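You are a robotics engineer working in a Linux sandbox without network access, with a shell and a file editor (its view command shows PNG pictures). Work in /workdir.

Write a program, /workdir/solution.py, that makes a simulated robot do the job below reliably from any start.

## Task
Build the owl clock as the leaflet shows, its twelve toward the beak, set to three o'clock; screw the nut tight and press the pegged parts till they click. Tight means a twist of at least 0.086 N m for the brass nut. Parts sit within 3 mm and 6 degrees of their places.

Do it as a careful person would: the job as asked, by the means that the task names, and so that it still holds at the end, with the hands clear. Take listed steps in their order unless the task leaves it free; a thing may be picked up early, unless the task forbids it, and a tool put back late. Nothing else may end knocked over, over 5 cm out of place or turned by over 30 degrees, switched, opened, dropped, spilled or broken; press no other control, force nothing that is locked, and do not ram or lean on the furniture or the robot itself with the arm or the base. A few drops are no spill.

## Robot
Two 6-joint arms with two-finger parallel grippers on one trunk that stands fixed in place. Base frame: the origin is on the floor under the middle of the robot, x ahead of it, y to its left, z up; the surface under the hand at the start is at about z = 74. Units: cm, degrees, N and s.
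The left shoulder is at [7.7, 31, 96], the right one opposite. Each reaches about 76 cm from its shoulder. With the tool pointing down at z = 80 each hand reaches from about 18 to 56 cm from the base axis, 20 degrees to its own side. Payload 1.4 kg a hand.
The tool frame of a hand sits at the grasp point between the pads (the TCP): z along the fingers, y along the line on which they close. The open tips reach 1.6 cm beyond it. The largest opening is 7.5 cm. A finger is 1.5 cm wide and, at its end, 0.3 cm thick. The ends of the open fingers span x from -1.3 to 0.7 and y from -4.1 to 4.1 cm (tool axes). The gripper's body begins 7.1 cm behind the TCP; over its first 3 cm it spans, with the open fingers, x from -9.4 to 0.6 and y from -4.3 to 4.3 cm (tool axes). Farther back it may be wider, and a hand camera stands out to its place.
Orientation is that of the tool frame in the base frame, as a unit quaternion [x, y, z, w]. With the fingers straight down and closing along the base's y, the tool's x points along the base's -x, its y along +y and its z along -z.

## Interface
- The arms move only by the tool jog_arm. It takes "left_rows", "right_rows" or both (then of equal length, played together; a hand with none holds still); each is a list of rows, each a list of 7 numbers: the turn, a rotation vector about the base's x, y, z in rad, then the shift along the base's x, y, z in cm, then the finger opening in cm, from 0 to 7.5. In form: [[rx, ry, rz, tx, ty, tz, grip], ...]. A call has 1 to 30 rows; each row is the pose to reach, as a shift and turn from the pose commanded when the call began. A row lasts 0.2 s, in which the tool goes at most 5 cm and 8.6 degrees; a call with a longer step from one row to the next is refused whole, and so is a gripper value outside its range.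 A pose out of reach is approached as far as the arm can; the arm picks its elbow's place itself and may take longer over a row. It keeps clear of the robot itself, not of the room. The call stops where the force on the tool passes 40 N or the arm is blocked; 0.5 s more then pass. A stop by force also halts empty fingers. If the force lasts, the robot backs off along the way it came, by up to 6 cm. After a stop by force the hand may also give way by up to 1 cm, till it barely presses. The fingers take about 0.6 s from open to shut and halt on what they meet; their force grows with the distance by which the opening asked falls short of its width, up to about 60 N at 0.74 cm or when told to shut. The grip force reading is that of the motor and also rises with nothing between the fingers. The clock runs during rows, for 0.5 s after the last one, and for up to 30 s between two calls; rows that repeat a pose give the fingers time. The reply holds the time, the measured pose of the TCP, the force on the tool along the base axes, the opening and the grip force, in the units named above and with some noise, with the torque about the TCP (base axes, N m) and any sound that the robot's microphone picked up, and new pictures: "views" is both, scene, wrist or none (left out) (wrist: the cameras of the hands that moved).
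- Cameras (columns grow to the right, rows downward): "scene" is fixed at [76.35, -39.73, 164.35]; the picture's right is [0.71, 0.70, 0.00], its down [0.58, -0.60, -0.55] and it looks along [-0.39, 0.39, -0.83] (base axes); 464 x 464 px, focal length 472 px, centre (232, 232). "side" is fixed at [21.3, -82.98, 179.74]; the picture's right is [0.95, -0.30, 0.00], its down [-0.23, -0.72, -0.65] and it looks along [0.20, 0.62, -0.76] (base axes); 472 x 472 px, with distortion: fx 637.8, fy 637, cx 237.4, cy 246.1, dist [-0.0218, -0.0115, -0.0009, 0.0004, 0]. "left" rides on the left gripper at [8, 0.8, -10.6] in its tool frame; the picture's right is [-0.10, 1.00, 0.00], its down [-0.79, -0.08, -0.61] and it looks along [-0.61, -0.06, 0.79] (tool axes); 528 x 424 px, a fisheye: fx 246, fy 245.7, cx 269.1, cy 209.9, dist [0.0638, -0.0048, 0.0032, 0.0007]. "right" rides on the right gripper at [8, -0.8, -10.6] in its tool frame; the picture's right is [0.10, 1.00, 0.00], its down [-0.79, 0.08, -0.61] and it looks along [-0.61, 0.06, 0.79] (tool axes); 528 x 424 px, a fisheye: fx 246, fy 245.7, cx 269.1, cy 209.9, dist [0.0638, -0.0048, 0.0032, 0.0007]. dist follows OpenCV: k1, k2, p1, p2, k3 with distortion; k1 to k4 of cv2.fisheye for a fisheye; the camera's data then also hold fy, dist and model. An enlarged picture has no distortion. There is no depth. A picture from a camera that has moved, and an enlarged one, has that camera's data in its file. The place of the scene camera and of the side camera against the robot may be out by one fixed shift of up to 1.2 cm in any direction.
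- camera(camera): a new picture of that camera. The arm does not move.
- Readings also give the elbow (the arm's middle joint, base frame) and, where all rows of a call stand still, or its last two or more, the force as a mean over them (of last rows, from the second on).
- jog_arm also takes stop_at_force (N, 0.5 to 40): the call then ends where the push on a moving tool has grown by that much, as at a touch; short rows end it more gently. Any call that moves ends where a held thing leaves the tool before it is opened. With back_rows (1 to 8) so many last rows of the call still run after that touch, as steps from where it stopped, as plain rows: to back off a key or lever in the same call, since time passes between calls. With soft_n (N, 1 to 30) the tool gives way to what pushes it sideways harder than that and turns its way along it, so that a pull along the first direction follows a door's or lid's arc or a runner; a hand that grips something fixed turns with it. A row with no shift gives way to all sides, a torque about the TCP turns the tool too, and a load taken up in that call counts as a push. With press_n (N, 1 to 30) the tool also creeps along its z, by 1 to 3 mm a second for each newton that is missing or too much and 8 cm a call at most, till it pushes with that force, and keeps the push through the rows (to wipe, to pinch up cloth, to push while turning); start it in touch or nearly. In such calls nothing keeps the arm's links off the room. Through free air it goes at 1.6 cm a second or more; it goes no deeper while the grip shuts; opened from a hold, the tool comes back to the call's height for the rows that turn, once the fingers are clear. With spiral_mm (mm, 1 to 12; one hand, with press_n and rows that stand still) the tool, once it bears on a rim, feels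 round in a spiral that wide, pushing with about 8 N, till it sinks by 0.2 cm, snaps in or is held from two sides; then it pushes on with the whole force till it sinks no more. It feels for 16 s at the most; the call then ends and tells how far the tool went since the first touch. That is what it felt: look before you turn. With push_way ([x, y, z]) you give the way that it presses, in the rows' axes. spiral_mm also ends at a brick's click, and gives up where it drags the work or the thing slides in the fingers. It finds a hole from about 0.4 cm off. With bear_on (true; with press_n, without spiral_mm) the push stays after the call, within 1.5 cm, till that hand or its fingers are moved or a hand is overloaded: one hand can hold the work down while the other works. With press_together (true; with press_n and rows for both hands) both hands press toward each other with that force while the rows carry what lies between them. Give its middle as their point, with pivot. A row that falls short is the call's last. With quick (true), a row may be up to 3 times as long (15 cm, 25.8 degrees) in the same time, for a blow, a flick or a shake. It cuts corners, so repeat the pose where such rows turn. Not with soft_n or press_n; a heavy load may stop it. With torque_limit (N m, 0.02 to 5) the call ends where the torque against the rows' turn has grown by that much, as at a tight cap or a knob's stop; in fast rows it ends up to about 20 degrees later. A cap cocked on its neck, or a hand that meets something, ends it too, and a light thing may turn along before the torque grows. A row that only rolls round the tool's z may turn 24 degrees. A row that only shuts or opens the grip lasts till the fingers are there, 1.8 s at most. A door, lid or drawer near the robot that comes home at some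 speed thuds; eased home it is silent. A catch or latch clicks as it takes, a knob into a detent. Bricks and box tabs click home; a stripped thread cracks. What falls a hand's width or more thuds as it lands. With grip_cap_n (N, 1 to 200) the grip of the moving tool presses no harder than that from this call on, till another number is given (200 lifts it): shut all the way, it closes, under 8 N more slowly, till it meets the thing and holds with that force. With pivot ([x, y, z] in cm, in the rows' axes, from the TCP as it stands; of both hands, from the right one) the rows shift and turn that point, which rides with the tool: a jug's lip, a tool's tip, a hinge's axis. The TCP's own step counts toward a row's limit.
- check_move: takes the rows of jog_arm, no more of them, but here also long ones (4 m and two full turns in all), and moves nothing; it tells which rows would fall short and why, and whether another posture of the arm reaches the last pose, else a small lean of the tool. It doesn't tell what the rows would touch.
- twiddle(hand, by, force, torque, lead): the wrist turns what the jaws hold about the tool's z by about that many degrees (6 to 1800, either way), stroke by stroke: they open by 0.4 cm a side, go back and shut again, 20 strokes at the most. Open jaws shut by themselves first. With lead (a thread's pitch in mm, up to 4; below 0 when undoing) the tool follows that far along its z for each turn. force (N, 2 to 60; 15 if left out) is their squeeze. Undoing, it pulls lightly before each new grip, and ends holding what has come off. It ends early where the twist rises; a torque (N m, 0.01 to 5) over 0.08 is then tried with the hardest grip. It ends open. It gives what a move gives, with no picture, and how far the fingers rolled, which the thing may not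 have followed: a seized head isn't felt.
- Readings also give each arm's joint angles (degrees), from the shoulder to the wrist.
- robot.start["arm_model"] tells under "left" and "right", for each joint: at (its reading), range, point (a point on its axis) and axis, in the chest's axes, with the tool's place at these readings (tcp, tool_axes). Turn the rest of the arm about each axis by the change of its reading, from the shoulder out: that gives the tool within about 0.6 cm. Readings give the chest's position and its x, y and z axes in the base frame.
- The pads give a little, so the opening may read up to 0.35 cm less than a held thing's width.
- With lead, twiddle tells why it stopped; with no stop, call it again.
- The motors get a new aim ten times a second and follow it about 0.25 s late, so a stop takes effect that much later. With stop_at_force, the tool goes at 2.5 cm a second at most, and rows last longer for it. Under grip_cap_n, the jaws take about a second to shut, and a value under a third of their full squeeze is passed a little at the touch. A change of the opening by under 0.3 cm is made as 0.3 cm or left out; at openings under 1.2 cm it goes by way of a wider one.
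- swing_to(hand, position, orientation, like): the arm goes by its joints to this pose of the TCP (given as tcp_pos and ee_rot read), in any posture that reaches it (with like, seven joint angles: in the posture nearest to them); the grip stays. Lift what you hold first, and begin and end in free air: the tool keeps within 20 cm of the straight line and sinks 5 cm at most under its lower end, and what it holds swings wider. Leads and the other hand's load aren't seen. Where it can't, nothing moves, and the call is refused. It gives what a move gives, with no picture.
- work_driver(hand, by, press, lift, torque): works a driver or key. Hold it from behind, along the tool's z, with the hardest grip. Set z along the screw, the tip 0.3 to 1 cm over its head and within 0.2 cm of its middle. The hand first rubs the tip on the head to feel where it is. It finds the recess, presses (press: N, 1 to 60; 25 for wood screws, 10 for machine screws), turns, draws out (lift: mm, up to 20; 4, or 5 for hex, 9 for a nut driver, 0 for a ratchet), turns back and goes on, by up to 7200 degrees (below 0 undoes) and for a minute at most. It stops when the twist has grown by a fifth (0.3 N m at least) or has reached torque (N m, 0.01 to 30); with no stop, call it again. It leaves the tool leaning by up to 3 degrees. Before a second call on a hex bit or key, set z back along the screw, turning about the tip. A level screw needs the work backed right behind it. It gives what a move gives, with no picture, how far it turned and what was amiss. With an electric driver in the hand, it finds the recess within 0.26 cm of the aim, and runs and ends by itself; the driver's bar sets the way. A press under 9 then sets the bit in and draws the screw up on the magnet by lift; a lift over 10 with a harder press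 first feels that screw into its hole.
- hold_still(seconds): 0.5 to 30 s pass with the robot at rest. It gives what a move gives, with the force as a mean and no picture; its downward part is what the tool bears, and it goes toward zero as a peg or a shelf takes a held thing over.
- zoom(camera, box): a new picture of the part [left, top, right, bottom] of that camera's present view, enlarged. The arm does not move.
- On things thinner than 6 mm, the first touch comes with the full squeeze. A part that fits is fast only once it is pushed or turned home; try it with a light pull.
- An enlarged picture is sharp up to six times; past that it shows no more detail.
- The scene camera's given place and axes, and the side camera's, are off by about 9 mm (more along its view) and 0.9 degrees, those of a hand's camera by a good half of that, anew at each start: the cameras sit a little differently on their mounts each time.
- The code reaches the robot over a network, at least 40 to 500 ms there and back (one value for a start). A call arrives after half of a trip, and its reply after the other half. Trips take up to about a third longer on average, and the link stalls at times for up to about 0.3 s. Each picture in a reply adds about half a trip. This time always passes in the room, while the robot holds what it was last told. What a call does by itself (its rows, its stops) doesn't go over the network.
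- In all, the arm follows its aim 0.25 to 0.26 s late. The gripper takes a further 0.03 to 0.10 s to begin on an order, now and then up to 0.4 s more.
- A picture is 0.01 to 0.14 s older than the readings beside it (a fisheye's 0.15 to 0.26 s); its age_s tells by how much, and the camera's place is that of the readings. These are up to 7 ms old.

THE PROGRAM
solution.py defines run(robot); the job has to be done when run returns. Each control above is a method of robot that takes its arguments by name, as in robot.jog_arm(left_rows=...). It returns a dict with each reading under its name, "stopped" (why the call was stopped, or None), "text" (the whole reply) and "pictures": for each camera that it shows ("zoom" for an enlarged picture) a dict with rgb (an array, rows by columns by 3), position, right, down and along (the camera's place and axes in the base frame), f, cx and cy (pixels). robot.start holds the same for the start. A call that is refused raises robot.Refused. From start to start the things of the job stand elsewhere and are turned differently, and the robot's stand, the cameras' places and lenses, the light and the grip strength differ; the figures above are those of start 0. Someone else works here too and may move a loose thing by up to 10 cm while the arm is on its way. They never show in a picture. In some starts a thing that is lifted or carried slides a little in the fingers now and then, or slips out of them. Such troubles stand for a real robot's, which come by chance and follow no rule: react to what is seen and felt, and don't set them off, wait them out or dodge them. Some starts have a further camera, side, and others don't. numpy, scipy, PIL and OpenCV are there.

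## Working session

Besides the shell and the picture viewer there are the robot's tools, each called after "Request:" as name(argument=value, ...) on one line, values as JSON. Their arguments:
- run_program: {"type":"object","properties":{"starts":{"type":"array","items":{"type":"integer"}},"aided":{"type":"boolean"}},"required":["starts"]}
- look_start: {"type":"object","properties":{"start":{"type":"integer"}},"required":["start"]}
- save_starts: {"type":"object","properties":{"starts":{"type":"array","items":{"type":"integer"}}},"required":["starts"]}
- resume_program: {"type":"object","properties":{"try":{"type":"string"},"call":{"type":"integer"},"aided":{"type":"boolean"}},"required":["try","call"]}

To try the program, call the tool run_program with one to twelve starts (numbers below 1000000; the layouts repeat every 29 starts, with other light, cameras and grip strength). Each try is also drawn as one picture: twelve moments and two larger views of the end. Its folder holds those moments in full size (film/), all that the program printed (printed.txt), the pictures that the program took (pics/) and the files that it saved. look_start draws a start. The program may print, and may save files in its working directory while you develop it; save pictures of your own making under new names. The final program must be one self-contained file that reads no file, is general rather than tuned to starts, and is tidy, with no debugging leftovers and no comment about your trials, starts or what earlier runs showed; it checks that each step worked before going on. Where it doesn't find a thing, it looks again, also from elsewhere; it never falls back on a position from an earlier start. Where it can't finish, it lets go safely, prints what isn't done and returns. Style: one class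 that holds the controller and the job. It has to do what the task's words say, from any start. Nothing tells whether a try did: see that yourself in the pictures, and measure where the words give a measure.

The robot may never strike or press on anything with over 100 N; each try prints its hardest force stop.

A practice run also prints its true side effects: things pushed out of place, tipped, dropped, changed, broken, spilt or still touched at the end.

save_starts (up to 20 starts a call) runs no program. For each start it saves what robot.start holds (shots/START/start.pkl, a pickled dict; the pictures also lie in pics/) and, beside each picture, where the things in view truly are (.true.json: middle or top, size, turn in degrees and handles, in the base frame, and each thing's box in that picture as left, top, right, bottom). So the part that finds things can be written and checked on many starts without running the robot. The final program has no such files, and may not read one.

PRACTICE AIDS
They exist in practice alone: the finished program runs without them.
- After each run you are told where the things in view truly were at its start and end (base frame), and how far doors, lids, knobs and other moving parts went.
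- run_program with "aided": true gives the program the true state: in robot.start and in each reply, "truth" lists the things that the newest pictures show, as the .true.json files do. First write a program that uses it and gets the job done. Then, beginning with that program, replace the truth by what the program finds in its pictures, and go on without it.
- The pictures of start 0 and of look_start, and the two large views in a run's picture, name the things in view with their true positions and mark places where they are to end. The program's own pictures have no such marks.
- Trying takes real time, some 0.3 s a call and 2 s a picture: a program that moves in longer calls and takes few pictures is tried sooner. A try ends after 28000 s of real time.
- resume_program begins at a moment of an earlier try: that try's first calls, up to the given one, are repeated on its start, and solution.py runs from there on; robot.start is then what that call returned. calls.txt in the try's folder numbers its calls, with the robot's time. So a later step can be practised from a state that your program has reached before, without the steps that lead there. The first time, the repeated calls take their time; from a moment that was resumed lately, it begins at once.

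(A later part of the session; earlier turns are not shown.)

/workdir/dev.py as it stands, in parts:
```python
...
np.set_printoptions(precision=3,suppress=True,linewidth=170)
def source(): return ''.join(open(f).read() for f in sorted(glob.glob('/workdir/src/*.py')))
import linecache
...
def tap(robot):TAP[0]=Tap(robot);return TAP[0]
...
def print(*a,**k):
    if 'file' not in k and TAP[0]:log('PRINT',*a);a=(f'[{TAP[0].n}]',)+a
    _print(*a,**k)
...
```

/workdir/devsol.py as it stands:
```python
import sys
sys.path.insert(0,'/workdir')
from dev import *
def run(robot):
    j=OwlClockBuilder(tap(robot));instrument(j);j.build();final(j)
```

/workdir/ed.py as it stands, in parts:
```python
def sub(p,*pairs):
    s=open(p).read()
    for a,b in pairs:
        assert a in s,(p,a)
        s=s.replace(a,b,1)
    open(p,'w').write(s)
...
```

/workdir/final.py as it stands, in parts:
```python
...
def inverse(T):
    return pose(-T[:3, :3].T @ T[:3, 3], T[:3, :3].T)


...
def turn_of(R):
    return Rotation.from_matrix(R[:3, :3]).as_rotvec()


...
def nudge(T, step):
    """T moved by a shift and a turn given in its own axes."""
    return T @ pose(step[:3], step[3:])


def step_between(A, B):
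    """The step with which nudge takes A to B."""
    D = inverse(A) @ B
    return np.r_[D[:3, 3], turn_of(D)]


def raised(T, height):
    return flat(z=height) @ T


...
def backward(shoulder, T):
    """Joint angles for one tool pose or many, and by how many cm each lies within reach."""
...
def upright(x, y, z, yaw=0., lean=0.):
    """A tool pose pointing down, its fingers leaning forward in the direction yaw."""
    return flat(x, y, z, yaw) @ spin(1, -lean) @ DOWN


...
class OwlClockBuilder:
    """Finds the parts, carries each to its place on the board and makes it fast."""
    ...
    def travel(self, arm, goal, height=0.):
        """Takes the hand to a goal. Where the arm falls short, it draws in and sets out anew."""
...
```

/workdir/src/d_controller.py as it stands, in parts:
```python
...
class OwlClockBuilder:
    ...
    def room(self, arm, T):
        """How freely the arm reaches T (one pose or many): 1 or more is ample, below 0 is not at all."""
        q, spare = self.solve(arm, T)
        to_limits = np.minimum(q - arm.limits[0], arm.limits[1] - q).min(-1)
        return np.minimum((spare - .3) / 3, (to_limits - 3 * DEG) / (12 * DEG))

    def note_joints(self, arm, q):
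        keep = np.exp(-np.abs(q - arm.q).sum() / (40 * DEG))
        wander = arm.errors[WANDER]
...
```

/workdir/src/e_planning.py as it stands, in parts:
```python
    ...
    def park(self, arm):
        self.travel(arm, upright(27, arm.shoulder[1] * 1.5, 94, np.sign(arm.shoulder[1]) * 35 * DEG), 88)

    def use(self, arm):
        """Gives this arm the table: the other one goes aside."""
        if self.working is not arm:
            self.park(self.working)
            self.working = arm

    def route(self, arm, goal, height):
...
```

```bash
cd /workdir
cat > solution.py <<'E'
import sys
sys.path.insert(0,'/workdir')
from dev import *
def run(robot):
    j=OwlClockBuilder(tap(robot));out=[]
    print([ (a.shoulder,(a.limits/DEG).round()) for a in j.arms])
    for arm in j.arms:
        side=np.sign(arm.shoulder[1]);other=j.arms[1-j.arms.index(arm)]
        j.working=other;j.use(arm)
        j.travel(arm,upright(36,side*12,88,-side*30*DEG),90)
        for lean,turn in ((0,0),(32,0),(0,70),(0,-70),(30,70),(30,-70)):
          rowsout=[]
          for r in (22,28,34,40,46,52,58):
            first=None
            for b in range(40,90,3):
                h=-side*b*DEG;T=upright(arm.shoulder[0]+r*np.cos(h),arm.shoulder[1]+r*np.sin(h),77,h+turn*DEG,lean*DEG)
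                q,spare=backward(arm.shoulder,T)
                if spare<.5 or (np.minimum(q-arm.limits[0],arm.limits[1]-q)<2*DEG).any():first=('x',b);break
                rows=[nudge(arm.aim,step_between(arm.aim,raised(T,8))*k) for k in (.5,1)]+[T]
                rows=[[*turn_of(a@inverse(arm.aim)),*(a-arm.aim)[:3,3],7.5] for a in rows]
                t=robot.check_move(**{arm.hand+'_rows':np.array(rows).tolist()})['text']
                if 'row 3' in t or 'short' in t:
                    first=(b,'body' if 'body' in t else 'other' if 'other' in t else t[:40]);out.append(t);break
            rowsout.append((r,first))
          print(arm.hand,lean,turn,rowsout)
    print(out[:3])
E
```

```text
(no output)
```

Request:
run_program(starts=[30])

```text
start 30: the program ran to its end; ended at 203 s after 496 calls; force stops 0; side effects: none; picture: runs/033_start30/film.png
truly, at the start (base frame, cm): owl board middle [53.4, 12.1, 75.4], turned -84.0 degrees; clock face middle [53.0, 42.1, 74.7], turned -84.0 degrees; eye disc middle [66.6, -9.4, 74.4], turned 117.0 degrees; eye disc middle [49.1, -7.2, 74.4], turned -80.0 degrees; clock movement middle [41.2, 49.8, 76.6], turned 17.0 degrees; brass nut middle [38.2, 37.0, 74.4], turned -80.0 degrees; hour hand middle [50.1, 56.3, 74.4], turned 164.0 degrees; minute hand middle [70.0, 33.4, 74.4], turned 103.0 degrees; centre cap middle [30.7, 43.0, 74.5], turned 28.0 degrees; owl wing middle [39.3, -15.0, 74.4], turned 170.0 degrees; owl pupil middle [47.8, -17.6, 74.7], turned 21.0 degrees; owl foot middle [48.8, -35.2, 74.5], turned 152.0 degrees; owl wing middle [37.3, -31.6, 74.4], turned -86.0 degrees; owl pupil middle [32.3, -17.6, 74.7], turned 38.0 degrees; owl foot middle [57.3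, -6.5, 74.5], turned -89.0 degrees; owl beak middle [54.4, -28.7, 74.6], turned 134.0 degrees
truly, at the end (base frame, cm): owl board middle [53.4, 12.1, 75.4], turned -84.0 degrees; clock face middle [53.0, 42.1, 74.7], turned -84.0 degrees; eye disc middle [66.6, -9.4, 74.4], turned 117.0 degrees; eye disc middle [49.1, -7.2, 74.4], turned -80.0 degrees; clock movement middle [41.2, 49.8, 76.6], turned 17.0 degrees; brass nut middle [38.2, 37.0, 74.4], turned -80.0 degrees; hour hand middle [50.1, 56.3, 74.4], turned 164.0 degrees; minute hand middle [70.0, 33.4, 74.4], turned 103.0 degrees; centre cap middle [30.7, 43.0, 74.5], turned 28.0 degrees; owl wing middle [39.3, -15.0, 74.4], turned 170.0 degrees; owl pupil middle [47.8, -17.6, 74.7], turned 21.0 degrees; owl foot middle [48.8, -35.2, 74.5], turned 152.0 degrees; owl wing middle [37.3, -31.6, 74.4], turned -86.0 degrees; owl pupil middle [32.3, -17.6, 74.7], turned 38.0 degrees; owl foot middle [57.3, -6.5, 74.5], turned -89.0 degrees; owl beak middle [54.4, -28.7, 74.6], turned 134.0 degrees
178.,  118.]]))]
[4] left 0 0 [(22, (46, 'body')), (28, (55, 'body')), (34, (64, 'body')), (40, (67, 'body')), (46, (70, 'body')), (52, ('x', 40)), (58, ('x', 40))]
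[4] left 32 0 [(22, (40, 'body')), (28, (40, 'body')), (34, (58, 'body')), (40, (64, 'body')), (46, (70, 'body')), (52, (73, 'body')), (58, (73, 'body'))]
[4] left 0 70 [(22, (58, 'body')), (28, (67, 'body')), (34, (73, 'body')), (40, (76, 'body')), (46, (76, 'body')), (52, ('x', 40)), (58, ('x', 40))]
[4] left 0 -70 [(22, (40, 'body')), (28, (46, 'body')), (34, (55, 'body')), (40, (61, 'body')), (46, (64, 'body')), (52, ('x', 40)), (58, ('x', 40))]
[4] left 30 70 [(22, (40, 'body')), (28, (40, 'body')), (34, (46, 'body')), (40, (52, 'body')), (46, (58, 'body')), (52, (61, 'body')), (58, ('x', 40))]
[4] left 30 -70 [(22, (40, 'body')), (28, (52, 'body')), (34, (61, 'body')), (40, (64, 'body')), (46, (70, 'body')), (52, (73, 'body')), (58, ('x', 40))]
[6] right 0 0 [(22, (46, 'body')), (28, (55, 'body')), (34, (64, 'body')), (40, (67, 'body')), (46, (70, 'body')), (52, ('x', 40)), (58, ('x', 40))]
[6] right 32 0 [(22, (40, 'body')), (28, (40, 'body')), (34, (58, 'body')), (40, (64, 'body')), (46, (70, 'body')), (52, (73, 'body')), (58, (73, 'body'))]
[6] right 0 70 [(22, (40, 'body')), (28, (46, 'body')), (34, (55, 'body')), (40, (61, 'body')), (46, (64, 'body')), (52, ('x', 40)), (58, ('x', 40))]
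[6] right 0 -70 [(22, (58, 'body')), (28, (67, 'body')), (34, (73, 'body')), (40, (76, 'body')), (46, (76, 'body')), (52, ('x', 40)), (58, ('x', 40))]
[6] right 30 70 [(22, (40, 'body')), (28, (52, 'body')), (34, (61, 'body')), (40, (64, 'body')), (46, (70, 'body')), (52, (73, 'body')), (58, ('x', 40))]
[6] right 30 -70 [(22, (40, 'body')), (28, (40, 'body')), (34, (46, 'body')), (40, (52, 'body')), (46, (58, 'body')), (52, (61, 'body')), (58, ('x', 40))]
[6] ["left hand would fall short: row 3 (row 3: the arm would meet the robot's body; short by 4.1 cm and 0.0 degrees; no clear posture reaches the last pose from here; it does with the tool turned by [-10.0, 11.0, 0.0] degrees about the base axes)", "left hand would fall short: row 3 (row 3: the arm would meet the robot's body; short by 3.2 cm and 0.0 degrees; another posture of the arm reaches the last pose)", "left hand would fall short: row 3 (row 3: the arm would meet the robot's body; short by 7.3 cm and 0.0 degrees; no clear posture reaches the last pose from here; it does with the tool turned by [-7.0, 13.0, 0.0] degrees about the base axes)"]
```

```bash
cd /workdir && cat > t17.py <<'E'
from dev import *
sh=np.array([6.,30,96])
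D={(0,0):[(22,46),(28,55),(34,64),(40,67),(46,70)],(32,0):[(34,58),(40,64),(46,70),(52,73),(58,73)],(0,70):[(22,58),(28,67),(34,73),(40,76),(46,76)],(0,-70):[(28,46),(34,55),(40,61),(46,64)],(30,70):[(34,46),(40,52),(46,58),(52,61)],(30,-70):[(28,52),(34,61),(40,64),(46,70),(52,73)]}
for (lean,turn),L in D.items():
    for r,b in L:
        h=-(b-1.5)*DEG;T=upright(sh[0]+r*np.cos(h),sh[1]+r*np.sin(h),77,h+turn*DEG,lean*DEG);q=backward(sh,T)[0]
        w=T[:3,3]+T[:3,:3]@WRIST_IN_TOOL
        print(lean,turn,r,b,(q/DEG).round(),'wrist',w.round(),'tcp',T[:2,3].round())
E
python t17.py; grep -m1 -o "(array.*" runs/033_start30/log.txt | cut -c1-300; head -3 runs/033_start30/log.txt | cut -c1-300
```

```text
0 0 22 46 [ 45.  20. 136.  24.  90.   0.] wrist [25. 11. 94.] tcp [22. 15.]
0 0 28 55 [ 53.  29. 121.  31.  90.  -0.] wrist [25.  4. 94.] tcp [23.  7.]
0 0 34 64 [ 63.  39. 103.  38.  90.   0.] wrist [24. -4. 94.] tcp [22. -0.]
0 0 40 67 [66. 50. 82. 48. 90. -0.] wrist [ 24. -10.  94.] tcp [23. -6.]
0 0 46 70 [68. 65. 53. 62. 90.  0.] wrist [ 24. -17.  94.] tcp [ 23. -13.]
32 0 34 58 [ 57.  20. 140. -12.  90.   0.] wrist [22.  6. 93.] tcp [25.  2.]
32 0 40 64 [ 63.  29. 125.  -6.  90.   0.] wrist [22. -1. 93.] tcp [24. -5.]
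32 0 46 70 [ 68.  38. 108.   2.  90.   0.] wrist [21. -8. 93.] tcp [ 23. -13.]
32 0 52 73 [72. 49. 88. 11. 90.  0.] wrist [ 21. -14.  93.] tcp [ 22. -19.]
32 0 58 73 [72. 62. 62. 24. 90.  0.] wrist [ 23. -20.  93.] tcp [ 24. -25.]
0 70 22 58 [ 47.  15. 142.  22.  90.  60.] wrist [22. 13. 94.] tcp [18. 12.]
0 70 28 67 [ 58.  25. 127.  28.  90.  62.] wrist [22.  5. 94.] tcp [18.  5.]
0 70 34 73 [ 65.  34. 111.  35.  90.  63.] wrist [21. -2. 94.] tcp [17. -2.]
0 70 40 76 [69. 45. 92. 43. 90. 64.] wrist [21. -9. 94.] tcp [17. -9.]
0 70 46 76 [70. 57. 68. 55. 90. 65.] wrist [ 23. -15.  94.] tcp [ 18. -14.]
0 -70 28 46 [ 52.  25. 127.  28.  90. -62.] wrist [24.  6. 94.] tcp [26. 10.]
0 -70 34 55 [ 60.  34. 111.  35.  90. -63.] wrist [24. -1. 94.] tcp [26.  3.]
0 -70 40 61 [ 65.  45.  92.  43.  90. -64.] wrist [24. -8. 94.] tcp [26. -4.]
0 -70 46 64 [ 67.  57.  68.  55.  90. -65.] wrist [ 24. -14.  94.] tcp [ 27. -11.]
30 70 34 46 [ 52.  28. 122.  22. 119.  76.] wrist [26.  4. 94.] tcp [30.  6.]
30 70 40 52 [ 57.  38. 105.  29. 119.  74.] wrist [27. -2. 94.] tcp [31. -1.]
30 70 46 58 [ 62.  48.  85.  38. 119.  73.] wrist [27. -9. 94.] tcp [31. -8.]
30 70 52 61 [ 64.  62.  58.  51. 119.  73.] wrist [ 28. -16.  94.] tcp [ 32. -15.]
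30 -70 28 52 [ 41.  19. 137.  18.  61. -77.] wrist [26. 12. 94.] tcp [24.  8.]
30 -70 34 61 [ 52.  28. 122.  22.  61. -76.] wrist [26.  4. 94.] tcp [23.  1.]
30 -70 40 64 [ 56.  38. 105.  29.  61. -74.] wrist [28. -2. 94.] tcp [24. -5.]
30 -70 46 70 [ 63.  48.  85.  38.  61. -73.] wrist [ 26. -10.  94.] tcp [ 23. -13.]
30 -70 52 73 [ 67.  62.  58.  51.  61. -73.] wrist [ 26. -17.  94.] tcp [ 22. -19.]
(array([ 6.02, 30.  , 95.98]), array([[-148.,  -88.,    2.,  -88.,    2., -118.],
[0] PRINT [(array([ 6.02, 30.  , 95.98]), array([[-148.,  -88.,    2.,  -88.,    2., -118.],
       [ 173.,  118.,  175.,   88.,  178.,  118.]])), (array([  6.01, -29.99,  96.01]), array([[-173.,  -88.,    2.,  -88.,    2., -118.],
       [ 148.,  118.,  175.,   88.,  178.,  118.]]))]
```

```bash
cd /workdir && cp -r src tmp/src032 && cat t2.py && cat ed.py && cat lay.py
```

```text
from dev import *
from lay import layout
print(len(FINGER_POINTS))
for n in map(int,sys.argv[1:]):
    j=OwlClockBuilder(Record(start=pickle.load(open(f'shots/{n}/start.pkl','rb'))))
    for t in layout(n):j.add_thing(NAMES[t['name']],truepose(t))
    j.board=j.named('board')[0];out=[];t0=time.time();b=j.plan_board_shift()
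    if b:j.put(j.board,b.spot)
    for job in leaflet_steps():
        part=[p for p in j.named(job.kind) if not p.done][0];s=job.kind+':'
        for k in range(4):
            p=j.plan(job,part)
            if not np.isfinite(p.cost):
                try:d=j.plan_drag(part)
                except RuntimeError:s+='NONE';break
                s+=f'DRAG{d.arm.hand[0]}{d.touch.cost:.0f}({d.spot[0,3]:.0f},{d.spot[1,3]:.0f})';j.put(part,d.spot);continue
            s+=f"{p.arm.hand[0]}{p.grasp.lean/DEG:.0f}"
            if p.spot is None:s+=f"={p.cost:.1f}";break
            s+=f"({p.spot[0,3]:.0f},{p.spot[1,3]:.0f})";j.put(part,p.spot)
        j.put(part,j.goal_of(job),j.board);part.done=True;out.append(s)
    print(n,round(time.time()-t0),' '.join(out))
def sub(p,*pairs):
    s=open(p).read()
    for a,b in pairs:
        assert a in s,(p,a)
        s=s.replace(a,b,1)
    open(p,'w').write(s)
def between(p,a,b,new):
    s=open(p).read();i=s.index(a);k=s.index(b,i) if b else len(s)
    open(p,'w').write(s[:i]+new+s[k:])
import json,os,glob,numpy as np
from shapes import *
def layout(n):
    D=[]
    for f in sorted(glob.glob(f'shots/{n}/pics/*.true.json')):
        t=json.load(open(f));t=t if isinstance(t,list) else t.get('things',t)
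        for o in t:
            if o['name'] in NAMES and not any(d['name']==o['name'] and np.allclose(d['centre'],o['centre'],atol=.2) for d in D):D.append(o)
    return D
if __name__=='__main__':
  for n in range(15):
    D=layout(n);s=pickle.load(open(f'shots/{n}/start.pkl','rb'))
    print(n,len(D),' '.join(f"{NAMES[o['name']][:4]}({o['centre'][0]:.0f},{o['centre'][1]:.0f},{o['yaw']:.0f})" for o in sorted(D,key=lambda o:list(NAMES).index(o['name']))),np.round(s['left_tcp_pos']),np.round(s['right_tcp_pos']))
```

```bash
cd /workdir && python - <<'E'
from ed import *
sub('src/d_controller.py',("""        to_limits = np.minimum(q - arm.limits[0], arm.limits[1] - q).min(-1)
        return np.minimum((spare - .3) / 3, (to_limits - 3 * DEG) / (12 * DEG))
""","""        to_limits = np.minimum(q - arm.limits[0], arm.limits[1] - q).min(-1)
        x, y, _ = np.moveaxis(T[..., :3, 3] + T[..., :3, :3] @ WRIST_IN_TOOL, -1, 0)
        to_trunk = np.hypot(x, np.maximum(0, y * np.sign(arm.shoulder[1]) - 10)) - 6 * np.abs(np.cos(q[..., 4]))
        return np.min([(spare - .3) / 3, (to_limits - 3 * DEG) / (12 * DEG), (to_trunk - 26) / 3], axis=0)
"""))
sub('src/e_planning.py',('''        """Gives this arm the table: the other one goes aside."""
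        if self.working is not arm:
            self.park(self.working)
            self.working = arm
''','''        """Gives this arm the table: the other one goes aside. Its stops may have reset this arm's command."""
        if self.working is not arm:
            self.park(self.working)
            self.working, arm.anchored = arm, False
'''))
E
(python t2.py 0 1 2 3 4 5 6 7 > tmp/a.txt 2>&1 &  python t2.py 8 9 10 11 12 13 14 > tmp/b.txt 2>&1; wait); cat tmp/a.txt tmp/b.txt | cut -c1-420
```

```text
160
[0] working cost 1.26
0 25 wing:r16=2.9 wing:r0(36,-8)l8=0.1 foot:r24(54,-20)r8=0.1 foot:r8=0.1 beak:r0(36,-10)l8=0.1 eye:l16=1.3 eye:r0(34,-12)l8=0.1 pupil:r39(42,-4)l8=0.1 pupil:l39(54,26)l8=0.1 movement:l8=0.1 face:l8=0.1 nut:l0=0.3 hour:l39(54,28)l8=0.3 minute:l0=0.8 cap:l8=1.6
[0] working cost 27.09
1 23 wing:r0(38,-12)l16=1.4 wing:r0(36,-10)l8=0.1 foot:r16=1.2 foot:r24(44,-2)l8=0.1 beak:r0(36,-10)l0=3.1 eye:r45(44,-12)l32=7.3 eye:l24=3.9 pupil:r0(46,-14)l32=7.3 pupil:l24=3.7 movement:l8=0.1 face:l8=0.1 nut:l0=0.3 hour:l0=1.4 minute:l45(54,36)l8=0.1 cap:l8=0.1
[0] working cost 1.69
2 12 wing:r8=0.1 wing:r0(34,-10)l8=0.1 foot:l0=1.2 foot:r16=1.2 beak:r0(30,-14)l0=0.3 eye:r0(44,-6)l16=1.2 eye:r0(32,-12)l8=0.1 pupil:l0=0.7 pupil:l16=2.0 movement:l8=0.1 face:l8=0.1 nut:l24(52,52)l0=0.3 hour:l8=1.8 minute:l8=0.3 cap:l32(54,32)l8=0.1
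[0] working cost 1.82
3 8 wing:r16=2.9 wing:r24(34,-10)l8=0.1 foot:r8=1.1 foot:r0(34,-12)l8=0.1 beak:l8=0.4 eye:l0=0.4 eye:r0(36,-10)l8=0.1 pupil:l0=0.4 pupil:r0(34,-12)l8=0.1 movement:l8=0.1 face:l8=0.1 nut:l0=0.3 hour:l0=0.3 minute:l8=0.1 cap:l8=1.6
[0] working cost 153.32
[0] after shift 38.06 [ -3.93  -1.05   0.     0.     0.   -24.  ] 32.0
4 16 wing:DRAGr1(54,-20)r0(54,-20)r45=16.6 wing:r8(40,-6)l8=0.1 foot:r16=1.6 foot:r8=0.1 beak:r0(38,-10)l0=0.9 eye:r16(44,-8)l24=3.6 eye:r0(38,-8)l8=0.1 pupil:r32(46,-8)l24=3.6 pupil:r0(38,-8)l8=0.1 movement:l8=3.6 face:l0(54,42)l8=0.1 nut:l16=1.9 hour:l16=2.9 minute:l0=3.5 cap:l0=3.1
[0] working cost 1.26
5 14 wing:l32(48,4)l8=0.1 wing:r45(48,4)l8=0.1 foot:r0(38,-8)l8=0.1 foot:r0(36,-10)l8=0.1 beak:l8=0.4 eye:l8=0.1 eye:r24(46,0)l8=0.1 pupil:l8=0.1 pupil:r0(42,-4)l8=0.1 movement:l39(50,54)l8=0.1 face:l8=0.1 nut:l0=0.9 hour:l8=0.6 minute:l8=3.1 cap:l0=2.8
[0] working cost 6.76
6 13 wing:r8=0.1 wing:DRAGr0(55,-25)r0(38,-14)l16=2.6 foot:r32(52,-12)r8=0.1 foot:r8=0.1 beak:l8=1.9 eye:r0(38,-12)l16=2.5 eye:r0(38,-8)l8=0.2 pupil:r0(40,-10)l16=2.8 pupil:r45(40,-8)l0=0.3 movement:l8=3.1 face:l8=0.1 nut:l0=0.3 hour:l24(50,54)l8=1.6 minute:l8=0.1 cap:l8=1.6
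[0] working cost 6.64
7 10 wing:l8(44,2)l8=0.1 wing:r0(36,-10)l8=0.1 foot:r24(46,2)l8=0.1 foot:l8=0.1 beak:l16=1.5 eye:r0(42,-8)l16=2.0 eye:r39(48,2)l0=0.5 pupil:r24(50,2)l16=2.2 pupil:r0(40,-8)l0=0.7 movement:l8=0.1 face:l8=0.1 nut:l51(52,48)l0=0.3 hour:l8=2.7 minute:l39(54,38)l8=0.1 cap:l39(54,32)l8=0.1
160
[0] working cost 12.46
8 17 wing:r45(36,0)l8=0.1 wing:r32(34,-4)l8=0.1 foot:l8=0.1 foot:r0(36,-6)l8=0.1 beak:l16=1.2 eye:r0(36,-14)l24=3.6 eye:l16=1.5 pupil:r0(42,-12)l24=3.6 pupil:r0(38,-12)l16=1.7 movement:l8=0.1 face:l32(54,50)l8=0.1 nut:l0=0.4 hour:l39(54,42)l8=1.6 minute:l8=3.1 cap:l8=0.1
[0] working cost 1.6
9 20 wing:r45(50,-8)r8=0.1 wing:DRAGr0(54,-26)r8(36,-10)l8=0.1 foot:r8=0.3 foot:r0=0.4 beak:r16=2.7 eye:l16=2.5 eye:r0(32,-12)l8=0.1 pupil:r16=3.4 pupil:r0(36,-10)l8=0.1 movement:l8=0.1 face:l8=0.1 nut:l0=0.4 hour:l24(54,26)l8=1.6 minute:l8=0.1 cap:l8=0.1
[0] working cost 27.71
10 10 wing:r45(44,-6)l16=1.2 wing:r0(40,-6)l8=0.1 foot:r16=1.2 foot:r24(40,-6)l8=0.1 beak:r24(46,-6)l24=5.1 eye:r45(46,-8)l24=6.8 eye:r0(42,-12)l24=4.0 pupil:r45(48,-6)l24=7.2 pupil:r0(40,-14)l24=4.1 movement:l8=0.1 face:l0=1.4 nut:l0=0.3 hour:l0=0.3 minute:l8=2.2 cap:l16=3.3
[0] working cost 20.94
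11 6 wing:r8=0.2 wing:r32(38,20)l8=0.1 foot:r8=0.1 foot:r8=0.1 beak:r0(38,-12)l16=3.2 eye:l45(54,20)l24=5.4 eye:r45(42,-12)l24=3.6 pupil:r32=7.3 pupil:r39(44,-10)l24=3.6 movement:l8=0.1 face:l8=0.1 nut:l0=0.3 hour:l8=0.6 minute:l0=1.2 cap:l51(54,24)l8=1.6
[0] working cost 14.9
12 8 wing:r0(40,-16)l32=10.5 wing:r51(54,-34)r8=0.1 foot:r8=0.6 foot:r8=0.1 beak:r0(36,-10)l8=0.1 eye:r45(34,-8)l8=0.1 eye:r39(34,-8)l8=0.1 pupil:r0(36,-10)l8=0.1 pupil:l16=1.3 movement:l8=0.6 face:l0=1.3 nut:l8=0.3 hour:l0=3.3 minute:l0=0.8 cap:l0=2.0
[0] working cost 1.26
13 18 wing:r24=3.8 wing:r0(36,-10)l8=0.1 foot:r8=1.0 foot:l8=1.2 beak:l8=0.1 eye:r16(44,-2)l8=0.1 eye:r0(34,-12)l8=0.1 pupil:r0(36,-10)l8=0.1 pupil:l32(50,6)l8=0.1 movement:l0=3.5 face:l32(54,48)l8=0.1 nut:l0=0.3 hour:l0=0.3 minute:l8=3.1 cap:l8=1.6
[0] working cost 3.58
14 12 wing:r0(36,-34)r8=0.1 wing:r39(46,-4)l0=0.7 foot:r0(30,-12)r0=1.3 foot:l0=1.2 beak:r0(28,-14)l8=0.4 eye:l16=1.8 eye:r0(30,-14)l8=0.1 pupil:r16=3.3 pupil:r16(40,-6)l8=0.1 movement:l8=3.1 face:l8=0.1 nut:l0=0.3 hour:l8=0.6 minute:l16=1.2 cap:l8=1.6
```

```bash
cd /workdir && cp devsol.py solution.py
```

```text
(no output)
```

Request:
run_program(starts=[35,30,32,33,36,38,41,43], aided=true)

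```text
start 35: the program ran to its end; ended at 2452 s after 1134 calls; force stops 0; side effects: none; picture: runs/034_start35/film.png
truly, at the start (base frame, cm): owl board middle [46.5, 8.4, 75.4], turned -84.0 degrees; clock face middle [54.6, 34.9, 74.7], turned -174.0 degrees; eye disc middle [37.2, -33.6, 74.4], turned -153.0 degrees; eye disc middle [50.5, -21.1, 74.4], turned 118.0 degrees; clock movement middle [41.1, 34.2, 76.6], turned 90.0 degrees; brass nut middle [36.2, 45.1, 74.4], turned -20.0 degrees; hour hand middle [49.1, 62.1, 74.4], turned 155.0 degrees; minute hand middle [39.7, 27.2, 74.4], turned -138.0 degrees; centre cap middle [54.2, 44.2, 74.5], turned -47.0 degrees; owl wing middle [49.8, -12.6, 74.4], turned -97.0 degrees; owl pupil middle [52.3, -31.1, 74.7], turned -90.0 degrees; owl foot middle [59.9, -11.8, 74.5], turned 91.0 degrees; owl wing middle [66.2, -23.2, 74.4], turned -180.0 degrees; owl pupil middle [65.2, -4.9, 74.7], turned -17.0 degrees; owl foot middle [36.6, -22.6, 74.5], turned -71.0 degrees; owl beak middle [38.2, -8.5, 74.6], turned 28.0 degrees
truly, at the end (base frame, cm): owl board middle [46.5, 8.4, 75.4], turned -84.0 degrees; clock face middle [42.6, 7.9, 77.5], turned -84.0 degrees; eye disc middle [53.6, 12.7, 75.7], turned -164.0 degrees; eye disc middle [54.3, 5.5, 75.7], turned 155.0 degrees; clock movement middle [43.2, 8.1, 77.8], turned -84.0 degrees; brass nut middle [42.5, 8.0, 77.6], turned 23.0 degrees; hour hand middle [42.6, 6.6, 78.5], turned -85.0 degrees; minute hand middle [44.6, 8.2, 79.4], turned -84.0 degrees; centre cap middle [42.5, 8.0, 80.4], turned -11.0 degrees; owl wing middle [43.3, -0.8, 75.7], turned -84.0 degrees; owl pupil middle [54.3, 5.5, 76.8], turned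 -56.0 degrees; owl foot middle [33.8, 10.5, 75.7], turned -85.0 degrees; owl wing middle [41.5, 16.7, 75.7], turned -84.0 degrees; owl pupil middle [53.6, 12.7, 76.8], turned 157.0 degrees; owl foot middle [34.5, 3.8, 75.7], turned -85.0 degrees; owl beak middle [50.3, 8.8, 75.8], turned -84.0 degrees
[204] Setback: the foot is not where it was.
[400] Setback: the eye has slid in the fingers.
[585] Setback: the pupil does not find its peg.
[661] Setback: the fingers have missed the movement.
[1093] Setback: the cap does not find its peg.
[1132] The owl clock is built.
[1134] END {'wing': [[1.2, 0.0], [1.2, 0.0]], 'foot': [[1.2, -1.0], [1.2, -1.0]], 'beak': [[1.2, 0.0]], 'eye': [[1.2, -80.0], [1.2, -121.0]], 'pupil': [[2.1, 28.0], [2.1, -119.0]], 'movement': [[1.2, 0.0]], 'face': [[2.8, 0.0]], 'nut': [[3.2, 107.0]], 'hour': [[4.1, -91.0]], 'minute': [[5.0, 0.0]], 'cap': [[5.8, 73.0]]}

start 30: the program ran to its end; ended at 2053 s after 919 calls; force stops 0; side effects: none; picture: runs/034_start30/film.png
truly, at the start (base frame, cm): owl board middle [53.4, 12.1, 75.4], turned -84.0 degrees; clock face middle [53.0, 42.1, 74.7], turned -84.0 degrees; eye disc middle [66.6, -9.4, 74.4], turned 117.0 degrees; eye disc middle [49.1, -7.2, 74.4], turned -80.0 degrees; clock movement middle [41.2, 49.8, 76.6], turned 17.0 degrees; brass nut middle [38.2, 37.0, 74.4], turned -80.0 degrees; hour hand middle [50.1, 56.3, 74.4], turned 164.0 degrees; minute hand middle [70.0, 33.4, 74.4], turned 103.0 degrees; centre cap middle [30.7, 43.0, 74.5], turned 28.0 degrees; owl wing middle [39.3, -15.0, 74.4], turned 170.0 degrees; owl pupil middle [47.8, -17.6, 74.7], turned 21.0 degrees; owl foot middle [48.8, -35.2, 74.5], turned 152.0 degrees; owl wing middle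 [37.3, -31.6, 74.4], turned -86.0 degrees; owl pupil middle [32.3, -17.6, 74.7], turned 38.0 degrees; owl foot middle [57.3, -6.5, 74.5], turned -89.0 degrees; owl beak middle [54.4, -28.7, 74.6], turned 134.0 degrees
truly, at the end (base frame, cm): owl board middle [54.6, 14.7, 75.4], turned -84.0 degrees; clock face middle [50.7, 14.2, 77.5], turned -84.0 degrees; eye disc middle [61.8, 19.1, 75.7], turned -155.0 degrees; eye disc middle [62.5, 11.9, 75.7], turned -110.0 degrees; clock movement middle [51.4, 14.3, 77.8], turned -83.0 degrees; brass nut middle [50.7, 14.2, 77.6], turned -7.0 degrees; hour hand middle [50.9, 12.9, 78.5], turned -83.0 degrees; minute hand middle [52.8, 14.5, 79.4], turned -84.0 degrees; centre cap middle [50.7, 14.2, 80.4], turned -64.0 degrees; owl wing middle [49.7, 23.0, 75.7], turned -84.0 degrees; owl pupil middle [61.8, 19.1, 76.8], turned 66.0 degrees; owl foot middle [42.7, 9.9, 75.7], turned -84.0 degrees; owl wing middle [51.6, 5.5, 75.7], turned -84.0 degrees; owl pupil middle [62.5, 11.9, 76.8], turned 133.0 degrees; owl foot middle [41.9, 16.7, 75.7], turned -83.0 degrees; owl beak middle [58.4, 15.1, 75.8], turned -84.0 degrees
[365] Setback: the eye has slid in the fingers.
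[858] Setback: the cap has slid in the fingers.
[916] The owl clock is built.
[919] END {'wing': [[1.2, 0.0], [1.2, 0.0]], 'foot': [[1.2, 0.0], [1.2, 1.0]], 'beak': [[1.2, 0.0]], 'eye': [[1.2, -71.0], [1.2, -26.0]], 'pupil': [[2.1, 150.0], [2.1, -143.0]], 'movement': [[1.2, 1.0]], 'face': [[2.8, 0.0]], 'nut': [[3.2, 77.0]], 'hour': [[4.1, -89.0]], 'minute': [[5.0, 0.0]], 'cap': [[5.8, 20.0]]}

start 32: the program ran to its end; ended at 1384 s after 782 calls; force stops 0; side effects: none; picture: runs/034_start32/film.png
truly, at the start (base frame, cm): owl board middle [46.1, 14.0, 75.4], turned -93.0 degrees; clock face middle [55.1, 37.3, 74.7], turned -147.0 degrees; eye disc middle [38.5, -3.3, 74.4], turned 13.0 degrees; eye disc middle [47.4, -25.0, 74.4], turned 5.0 degrees; clock movement middle [30.4, 33.2, 76.6], turned 173.0 degrees; brass nut middle [43.5, 59.1, 74.4], turned 165.0 degrees; hour hand middle [30.2, 44.3, 74.4], turned -51.0 degrees; minute hand middle [40.3, 51.2, 74.4], turned -22.0 degrees; centre cap middle [35.7, 56.0, 74.5], turned -58.0 degrees; owl wing middle [53.7, -5.2, 74.4], turned -52.0 degrees; owl pupil middle [27.5, -3.7, 74.7], turned -138.0 degrees; owl foot middle [41.8, -18.2, 74.5], turned 15.0 degrees; owl wing middle [60.2, -27.9, 74.4], turned 49.0 degrees; owl pupil middle [34.9, -22.6, 74.7], turned 70.0 degrees; owl foot middle [47.7, -34.5, 74.5], turned -110.0 degrees; owl beak middle [27.8, 1.7, 74.6], turned -6.0 degrees
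truly, at the end (base frame, cm): owl board middle [46.0, 14.1, 75.4], turned -93.0 degrees; clock face middle [42.1, 14.4, 77.5], turned -94.0 degrees; eye disc middle [53.3, 10.0, 75.7], turned 99.0 degrees; eye disc middle [53.8, 17.2, 75.7], turned 33.0 degrees; clock movement middle [42.8, 14.3, 77.8], turned -94.0 degrees; brass nut middle [42.1, 14.3, 77.6], turned -136.0 degrees; hour hand middle [42.0, 13.0, 78.5], turned -93.0 degrees; minute hand middle [44.1, 14.2, 79.4], turned -94.0 degrees; centre cap middle [42.1, 14.3, 80.4], turned -136.0 degrees; owl wing middle [41.4, 5.5, 75.7], turned -93.0 degrees; owl pupil middle [53.3, 10.0, 76.8], turned 83.0 degrees; owl foot middle [33.8, 18.2, 75.7], turned -93.0 degrees; owl wing middle [42.5, 23.1, 75.7], turned -93.0 degrees; owl pupil middle [53.7, 17.2, 76.8], turned 97.0 degrees; owl foot middle [33.4, 11.4, 75.7], turned -94.0 degrees; owl beak middle [49.8, 13.8, 75.8], turned -93.0 degrees
[112] Setback: the wing has gone from under the hand.
[500] Setback: the nut has slid in the fingers.
[780] The owl clock is built.
[782] END {'wing': [[1.2, 0.0], [1.2, 0.0]], 'foot': [[1.2, 0.0], [1.2, -1.0]], 'beak': [[1.2, 0.0]], 'eye': [[1.2, -168.0], [1.2, 126.0]], 'pupil': [[2.1, 176.0], [2.1, -170.0]], 'movement': [[1.2, -1.0]], 'face': [[2.8, -1.0]], 'nut': [[3.2, -43.0]], 'hour': [[4.1, -90.0]], 'minute': [[5.0, -1.0]], 'cap': [[5.8, -43.0]]}

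start 33: the program ran to its end; ended at 1753 s after 918 calls; force stops 0; side effects: none; picture: runs/034_start33/film.png
truly, at the start (base frame, cm): owl board middle [57.4, 9.4, 75.4], turned 1.0 degrees; clock face middle [57.7, 41.2, 74.7], turned -102.0 degrees; eye disc middle [58.2, -37.5, 74.4], turned 53.0 degrees; eye disc middle [41.3, -15.4, 74.4], turned 40.0 degrees; clock movement middle [39.5, 60.3, 76.6], turned -166.0 degrees; brass nut middle [45.3, 37.1, 74.4], turned -137.0 degrees; hour hand middle [39.2, 40.3, 74.4], turned 57.0 degrees; minute hand middle [54.6, 27.4, 74.4], turned -81.0 degrees; centre cap middle [42.2, 23.6, 74.5], turned -87.0 degrees; owl wing middle [67.9, -27.7, 74.4], turned 27.0 degrees; owl pupil middle [61.4, -13.6, 74.7], turned 146.0 degrees; owl foot middle [39.2, -30.9, 74.5], turned 99.0 degrees; owl wing middle [52.5, -12.5, 74.4], turned 107.0 degrees; owl pupil middle [41.7, -25.6, 74.7], turned 70.0 degrees; owl foot middle [55.6, -29.7, 74.5], turned 67.0 degrees; owl beak middle [33.2, -29.8, 74.6], turned -30.0 degrees
truly, at the end (base frame, cm): owl board middle [53.4, 8.7, 75.4], turned -21.0 degrees; clock face middle [51.9, 5.1, 77.5], turned -21.0 degrees; eye disc middle [52.8, 17.0, 75.7], turned -180.0 degrees; eye disc middle [59.5, 14.4, 75.7], turned 79.0 degrees; clock movement middle [52.2, 5.7, 77.8], turned -21.0 degrees; brass nut middle [51.9, 5.0, 77.6], turned -180.0 degrees; hour hand middle [53.2, 4.5, 78.5], turned -21.0 degrees; minute hand middle [52.7, 7.0, 79.4], turned -21.0 degrees; centre cap middle [51.9, 5.0, 80.4], turned -72.0 degrees; owl wing middle [43.7, 8.1, 75.7], turned -21.0 degrees; owl pupil middle [52.8, 17.0, 76.8], turned 65.0 degrees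; owl foot middle [52.0, -4.1, 75.7], turned -21.0 degrees; owl wing middle [60.1, 1.7, 75.7], turned -21.0 degrees; owl pupil middle [59.5, 14.4, 76.8], turned 111.0 degrees; owl foot middle [45.7, -1.6, 75.7], turned -21.0 degrees; owl beak middle [54.8, 12.3, 75.8], turned -22.0 degrees
[164] Setback: the wing has left the fingers.
[186] Setback: the wing has slid in the fingers.
[916] The owl clock is built.
[918] END {'wing': [[1.2, 0.0], [1.2, 0.0]], 'foot': [[1.2, 0.0], [1.2, 0.0]], 'beak': [[1.2, -1.0]], 'eye': [[1.2, -159.0], [1.2, 100.0]], 'pupil': [[2.1, 86.0], [2.1, 132.0]], 'movement': [[1.2, 0.0]], 'face': [[2.8, 0.0]], 'nut': [[3.2, -159.0]], 'hour': [[4.1, -90.0]], 'minute': [[5.0, 0.0]], 'cap': [[5.8, -51.0]]}

start 36: the program ran to its end; ended at 1765 s after 952 calls; force stops 0; side effects: none; picture: runs/034_start36/film.png
truly, at the start (base frame, cm): owl board middle [50.3, 19.3, 75.4], turned -88.0 degrees; clock face middle [55.3, 41.6, 74.7], turned -82.0 degrees; eye disc middle [55.7, -21.6, 74.4], turned 69.0 degrees; eye disc middle [60.9, -2.5, 74.4], turned 81.0 degrees; clock movement middle [42.3, 38.8, 76.6], turned -18.0 degrees; brass nut middle [67.1, 61.1, 74.4], turned -57.0 degrees; hour hand middle [52.3, 53.8, 74.4], turned 11.0 degrees; minute hand middle [68.9, 36.6, 74.4], turned -169.0 degrees; centre cap middle [68.2, 27.9, 74.5], turned 69.0 degrees; owl wing middle [47.1, 2.1, 74.4], turned 93.0 degrees; owl pupil middle [54.9, -2.9, 74.7], turned -10.0 degrees; owl foot middle [57.2, -11.3, 74.5], turned -21.0 degrees; owl wing middle [38.9, -21.9, 74.4], turned 122.0 degrees; owl pupil middle [47.8, -17.0, 74.7], turned -148.0 degrees; owl foot middle [31.6, -3.5, 74.5], turned -155.0 degrees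; owl beak middle [46.2, -3.9, 74.6], turned -56.0 degrees
truly, at the end (base frame, cm): owl board middle [50.4, 19.4, 75.4], turned -89.0 degrees; clock face middle [46.4, 19.3, 77.5], turned -89.0 degrees; eye disc middle [58.0, 16.0, 75.7], turned 56.0 degrees; eye disc middle [57.9, 23.2, 75.7], turned -83.0 degrees; clock movement middle [47.1, 19.3, 77.8], turned -88.0 degrees; brass nut middle [46.4, 19.3, 77.6], turned 95.0 degrees; hour hand middle [46.5, 18.0, 78.5], turned -89.0 degrees; minute hand middle [48.5, 19.4, 79.4], turned -89.0 degrees; centre cap middle [46.4, 19.3, 80.4], turned 73.0 degrees; owl wing middle [46.5, 10.5, 75.7], turned -89.0 degrees; owl pupil middle [57.9, 23.2, 76.8], turned 6.0 degrees; owl foot middle [37.9, 22.5, 75.7], turned -88.0 degrees; owl wing middle [46.2, 28.1, 75.7], turned -88.0 degrees; owl pupil middle [58.0, 16.0, 76.8], turned -161.0 degrees; owl foot middle [38.1, 15.7, 75.7], turned -88.0 degrees; owl beak middle [54.2, 19.5, 75.8], turned -89.0 degrees
[265] Setback: the beak is not where it was.
[381] Setback: the eye has slid in the fingers.
[950] The owl clock is built.
[952] END {'wing': [[1.2, 0.0], [1.2, 1.0]], 'foot': [[1.2, 1.0], [1.2, 1.0]], 'beak': [[1.2, 0.0]], 'eye': [[1.2, 145.0], [1.2, 6.0]], 'pupil': [[2.1, 95.0], [2.1, -72.0]], 'movement': [[1.2, 1.0]], 'face': [[2.8, 0.0]], 'nut': [[3.2, -176.0]], 'hour': [[4.1, -90.0]], 'minute': [[5.0, 0.0]], 'cap': [[5.8, 162.0]]}

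start 38: the program ran to its end; ended at 1846 s after 858 calls; force stops 0; side effects: none; picture: runs/034_start38/film.png
truly, at the start (base frame, cm): owl board middle [41.2, 6.9, 75.4], turned -87.0 degrees; clock face middle [47.4, 54.6, 74.7], turned 62.0 degrees; eye disc middle [33.0, -17.2, 74.4], turned -131.0 degrees; eye disc middle [43.9, -43.6, 74.4], turned -15.0 degrees; clock movement middle [42.6, 27.9, 76.6], turned -115.0 degrees; brass nut middle [29.5, 48.4, 74.4], turned 16.0 degrees; hour hand middle [63.2, 27.3, 74.4], turned 38.0 degrees; minute hand middle [30.7, 25.9, 74.4], turned -82.0 degrees; centre cap middle [36.9, 36.0, 74.5], turned -11.0 degrees; owl wing middle [62.3, 0.1, 74.4], turned 145.0 degrees; owl pupil middle [37.6, -32.7, 74.7], turned 159.0 degrees; owl foot middle [47.4, -21.9, 74.5], turned 101.0 degrees; owl wing middle [69.5, -23.6, 74.4], turned 156.0 degrees; owl pupil middle [49.1, -33.2, 74.7], turned -125.0 degrees; owl foot middle [33.7, -44.5, 74.5], turned 50.0 degrees; owl beak middle [42.6, -31.4, 74.6], turned -59.0 degrees
truly, at the end (base frame, cm): owl board middle [41.1, 6.9, 75.4], turned -87.0 degrees; clock face middle [37.1, 6.6, 77.5], turned -86.0 degrees; eye disc middle [48.8, 3.7, 75.7], turned -145.0 degrees; eye disc middle [48.5, 10.8, 75.7], turned -152.0 degrees; clock movement middle [37.9, 6.7, 77.8], turned -87.0 degrees; brass nut middle [37.2, 6.7, 77.6], turned 68.0 degrees; hour hand middle [37.2, 5.3, 78.5], turned -87.0 degrees; minute hand middle [39.3, 6.8, 79.4], turned -87.0 degrees; centre cap middle [37.2, 6.7, 80.4], turned -97.0 degrees; owl wing middle [37.5, -2.1, 75.7], turned -87.0 degrees; owl pupil middle [48.8, 3.6, 76.8], turned -169.0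 degrees; owl foot middle [28.6, 9.6, 75.6], turned -88.0 degrees; owl wing middle [36.6, 15.4, 75.7], turned -87.0 degrees; owl pupil middle [48.5, 10.8, 76.8], turned 101.0 degrees; owl foot middle [28.9, 2.8, 75.6], turned -88.0 degrees; owl beak middle [44.9, 7.0, 75.8], turned -87.0 degrees
[308] Setback: the eye has slid in the fingers.
[856] The owl clock is built.
[858] END {'wing': [[1.2, 0.0], [1.2, 0.0]], 'foot': [[1.2, -1.0], [1.2, -1.0]], 'beak': [[1.2, 0.0]], 'eye': [[1.2, -58.0], [1.2, -65.0]], 'pupil': [[2.1, -82.0], [2.1, -172.0]], 'movement': [[1.2, 0.0]], 'face': [[2.8, 1.0]], 'nut': [[3.2, 155.0]], 'hour': [[4.1, -90.0]], 'minute': [[5.0, 0.0]], 'cap': [[5.8, -10.0]]}

start 41: the program ran to its end; ended at 320 s after 168 calls; force stops 0; side effects: none; picture: runs/034_start41/film.png
truly, at the start (base frame, cm): owl board middle [47.0, 5.1, 75.4], turned 1.0 degrees; clock face middle [52.2, 37.9, 74.7], turned -155.0 degrees; eye disc middle [69.0, -16.6, 74.4], turned -10.0 degrees; eye disc middle [64.1, -6.5, 74.4], turned -64.0 degrees; clock movement middle [37.2, 29.9, 76.6], turned 9.0 degrees; brass nut middle [32.2, 37.8, 74.4], turned 171.0 degrees; hour hand middle [39.2, 51.7, 74.4], turned -135.0 degrees; minute hand middle [30.4, 19.9, 74.4], turned -30.0 degrees; centre cap middle [37.6, 22.4, 74.5], turned 95.0 degrees; owl wing middle [37.2, -36.0, 74.4], turned 102.0 degrees; owl pupil middle [39.4, -27.9, 74.7], turned -76.0 degrees; owl foot middle [38.4, -22.3, 74.5], turned -60.0 degrees; owl wing middle [68.6, -32.9, 74.4], turned -145.0 degrees; owl pupil middle [34.0, -15.1, 74.7], turned 34.0 degrees; owl foot middle [48.2, -16.0, 74.5], turned -87.0 degrees; owl beak middle [47.9, -22.8, 74.6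], turned 16.0 degrees
truly, at the end (base frame, cm): owl board middle [46.9, 5.1, 75.4], turned 1.0 degrees; clock face middle [52.2, 37.9, 74.7], turned -155.0 degrees; eye disc middle [69.0, -16.6, 74.4], turned -10.0 degrees; eye disc middle [64.1, -6.5, 74.4], turned -64.0 degrees; clock movement middle [37.2, 29.9, 76.6], turned 9.0 degrees; brass nut middle [32.2, 37.8, 74.4], turned 171.0 degrees; hour hand middle [39.2, 51.7, 74.4], turned -135.0 degrees; minute hand middle [30.4, 19.9, 74.4], turned -30.0 degrees; owl wing middle [55.8, 1.3, 75.7], turned 1.0 degrees; owl pupil middle [39.4, -27.9, 74.7], turned -76.0 degrees; owl foot middle [38.4, -22.3, 74.5], turned -60.0 degrees; owl wing middle [49.7, -20.9, 74.4], turned -119.0 degrees; owl pupil middle [34.0, -15.1, 74.7], turned 34.0 degrees; owl foot middle [48.1, -15.9, 74.5], turned -87.0 degrees; owl beak middle [46.9, -23.6, 74.6], turned 16.0 degrees
[162] Setback: the wing has left the fingers.
[166] Giving up: the wing is out of reach. Not done: wing, foot, foot, beak, eye, eye, pupil, pupil, movement, face, nut, hour, minute, cap.
[168] END {'wing': [[1.2, 0.0]], 'foot': [], 'beak': [], 'eye': [], 'pupil': [], 'movement': [], 'face': [], 'nut': [], 'hour': [], 'minute': [], 'cap': []}

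start 43: the program ran to its end; ended at 1752 s after 869 calls; force stops 0; side effects: none; picture: runs/034_start43/film.png
truly, at the start (base frame, cm): owl board middle [39.0, 10.0, 75.4], turned -90.0 degrees; clock face middle [44.2, 30.7, 74.7], turned 2.0 degrees; eye disc middle [40.9, -11.0, 74.4], turned 149.0 degrees; eye disc middle [38.0, -20.3, 74.4], turned 133.0 degrees; clock movement middle [30.7, 35.9, 76.6], turned 113.0 degrees; brass nut middle [42.6, 47.3, 74.4], turned -133.0 degrees; hour hand middle [34.8, 47.4, 74.4], turned 73.0 degrees; minute hand middle [57.4, 43.0, 74.4], turned -28.0 degrees; centre cap middle [33.8, 28.2, 74.5], turned -65.0 degrees; owl wing middle [35.1, -36.9, 74.4], turned 26.0 degrees; owl pupil middle [48.8, -15.5, 74.7], turned -116.0 degrees; owl foot middle [24.8, -11.1, 74.5], turned 108.0 degrees; owl wing middle [58.1, -12.7, 74.4], turned -177.0 degrees; owl pupil middle [58.8, -23.9, 74.7], turned 15.0 degrees; owl foot middle [33.4, -8.0, 74.5], turned 173.0 degrees; owl beak middle [30.5, -27.4, 74.6], turned 123.0 degrees
truly, at the end (base frame, cm): owl board middle [38.9, 10.1, 75.4], turned -91.0 degrees; clock face middle [35.0, 10.2, 77.5], turned -90.0 degrees; eye disc middle [46.4, 13.6, 75.7], turned 103.0 degrees; eye disc middle [46.4, 6.5, 75.7], turned 148.0 degrees; clock movement middle [35.6, 10.2, 77.8], turned -90.0 degrees; brass nut middle [34.9, 10.2, 77.6], turned -83.0 degrees; hour hand middle [34.8, 8.8, 78.5], turned -97.0 degrees; minute hand middle [37.0, 10.2, 79.4], turned -91.0 degrees; centre cap middle [34.9, 10.2, 80.4], turned -68.0 degrees; owl wing middle [34.7, 1.4, 75.7], turned -91.0 degrees; owl pupil middle [46.4, 6.5, 76.8], turned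 -69.0 degrees; owl foot middle [26.5, 13.7, 75.7], turned -91.0 degrees; owl wing middle [34.9, 19.0, 75.7], turned -90.0 degrees; owl pupil middle [46.4, 13.7, 76.8], turned -122.0 degrees; owl foot middle [26.4, 6.9, 75.7], turned -90.0 degrees; owl beak middle [42.7, 10.1, 75.8], turned -91.0 degrees
[867] The owl clock is built, but the hour has clicked home 6 degrees askew.
[869] END {'wing': [[1.2, 0.0], [1.2, 1.0]], 'foot': [[1.2, 0.0], [1.2, 1.0]], 'beak': [[1.2, 0.0]], 'eye': [[1.2, -166.0], [1.2, -121.0]], 'pupil': [[2.1, 22.0], [2.1, -31.0]], 'movement': [[1.2, 1.0]], 'face': [[2.8, 1.0]], 'nut': [[3.2, 8.0]], 'hour': [[4.1, -96.0]], 'minute': [[5.0, 0.0]], 'cap': [[5.8, 23.0]]}
```

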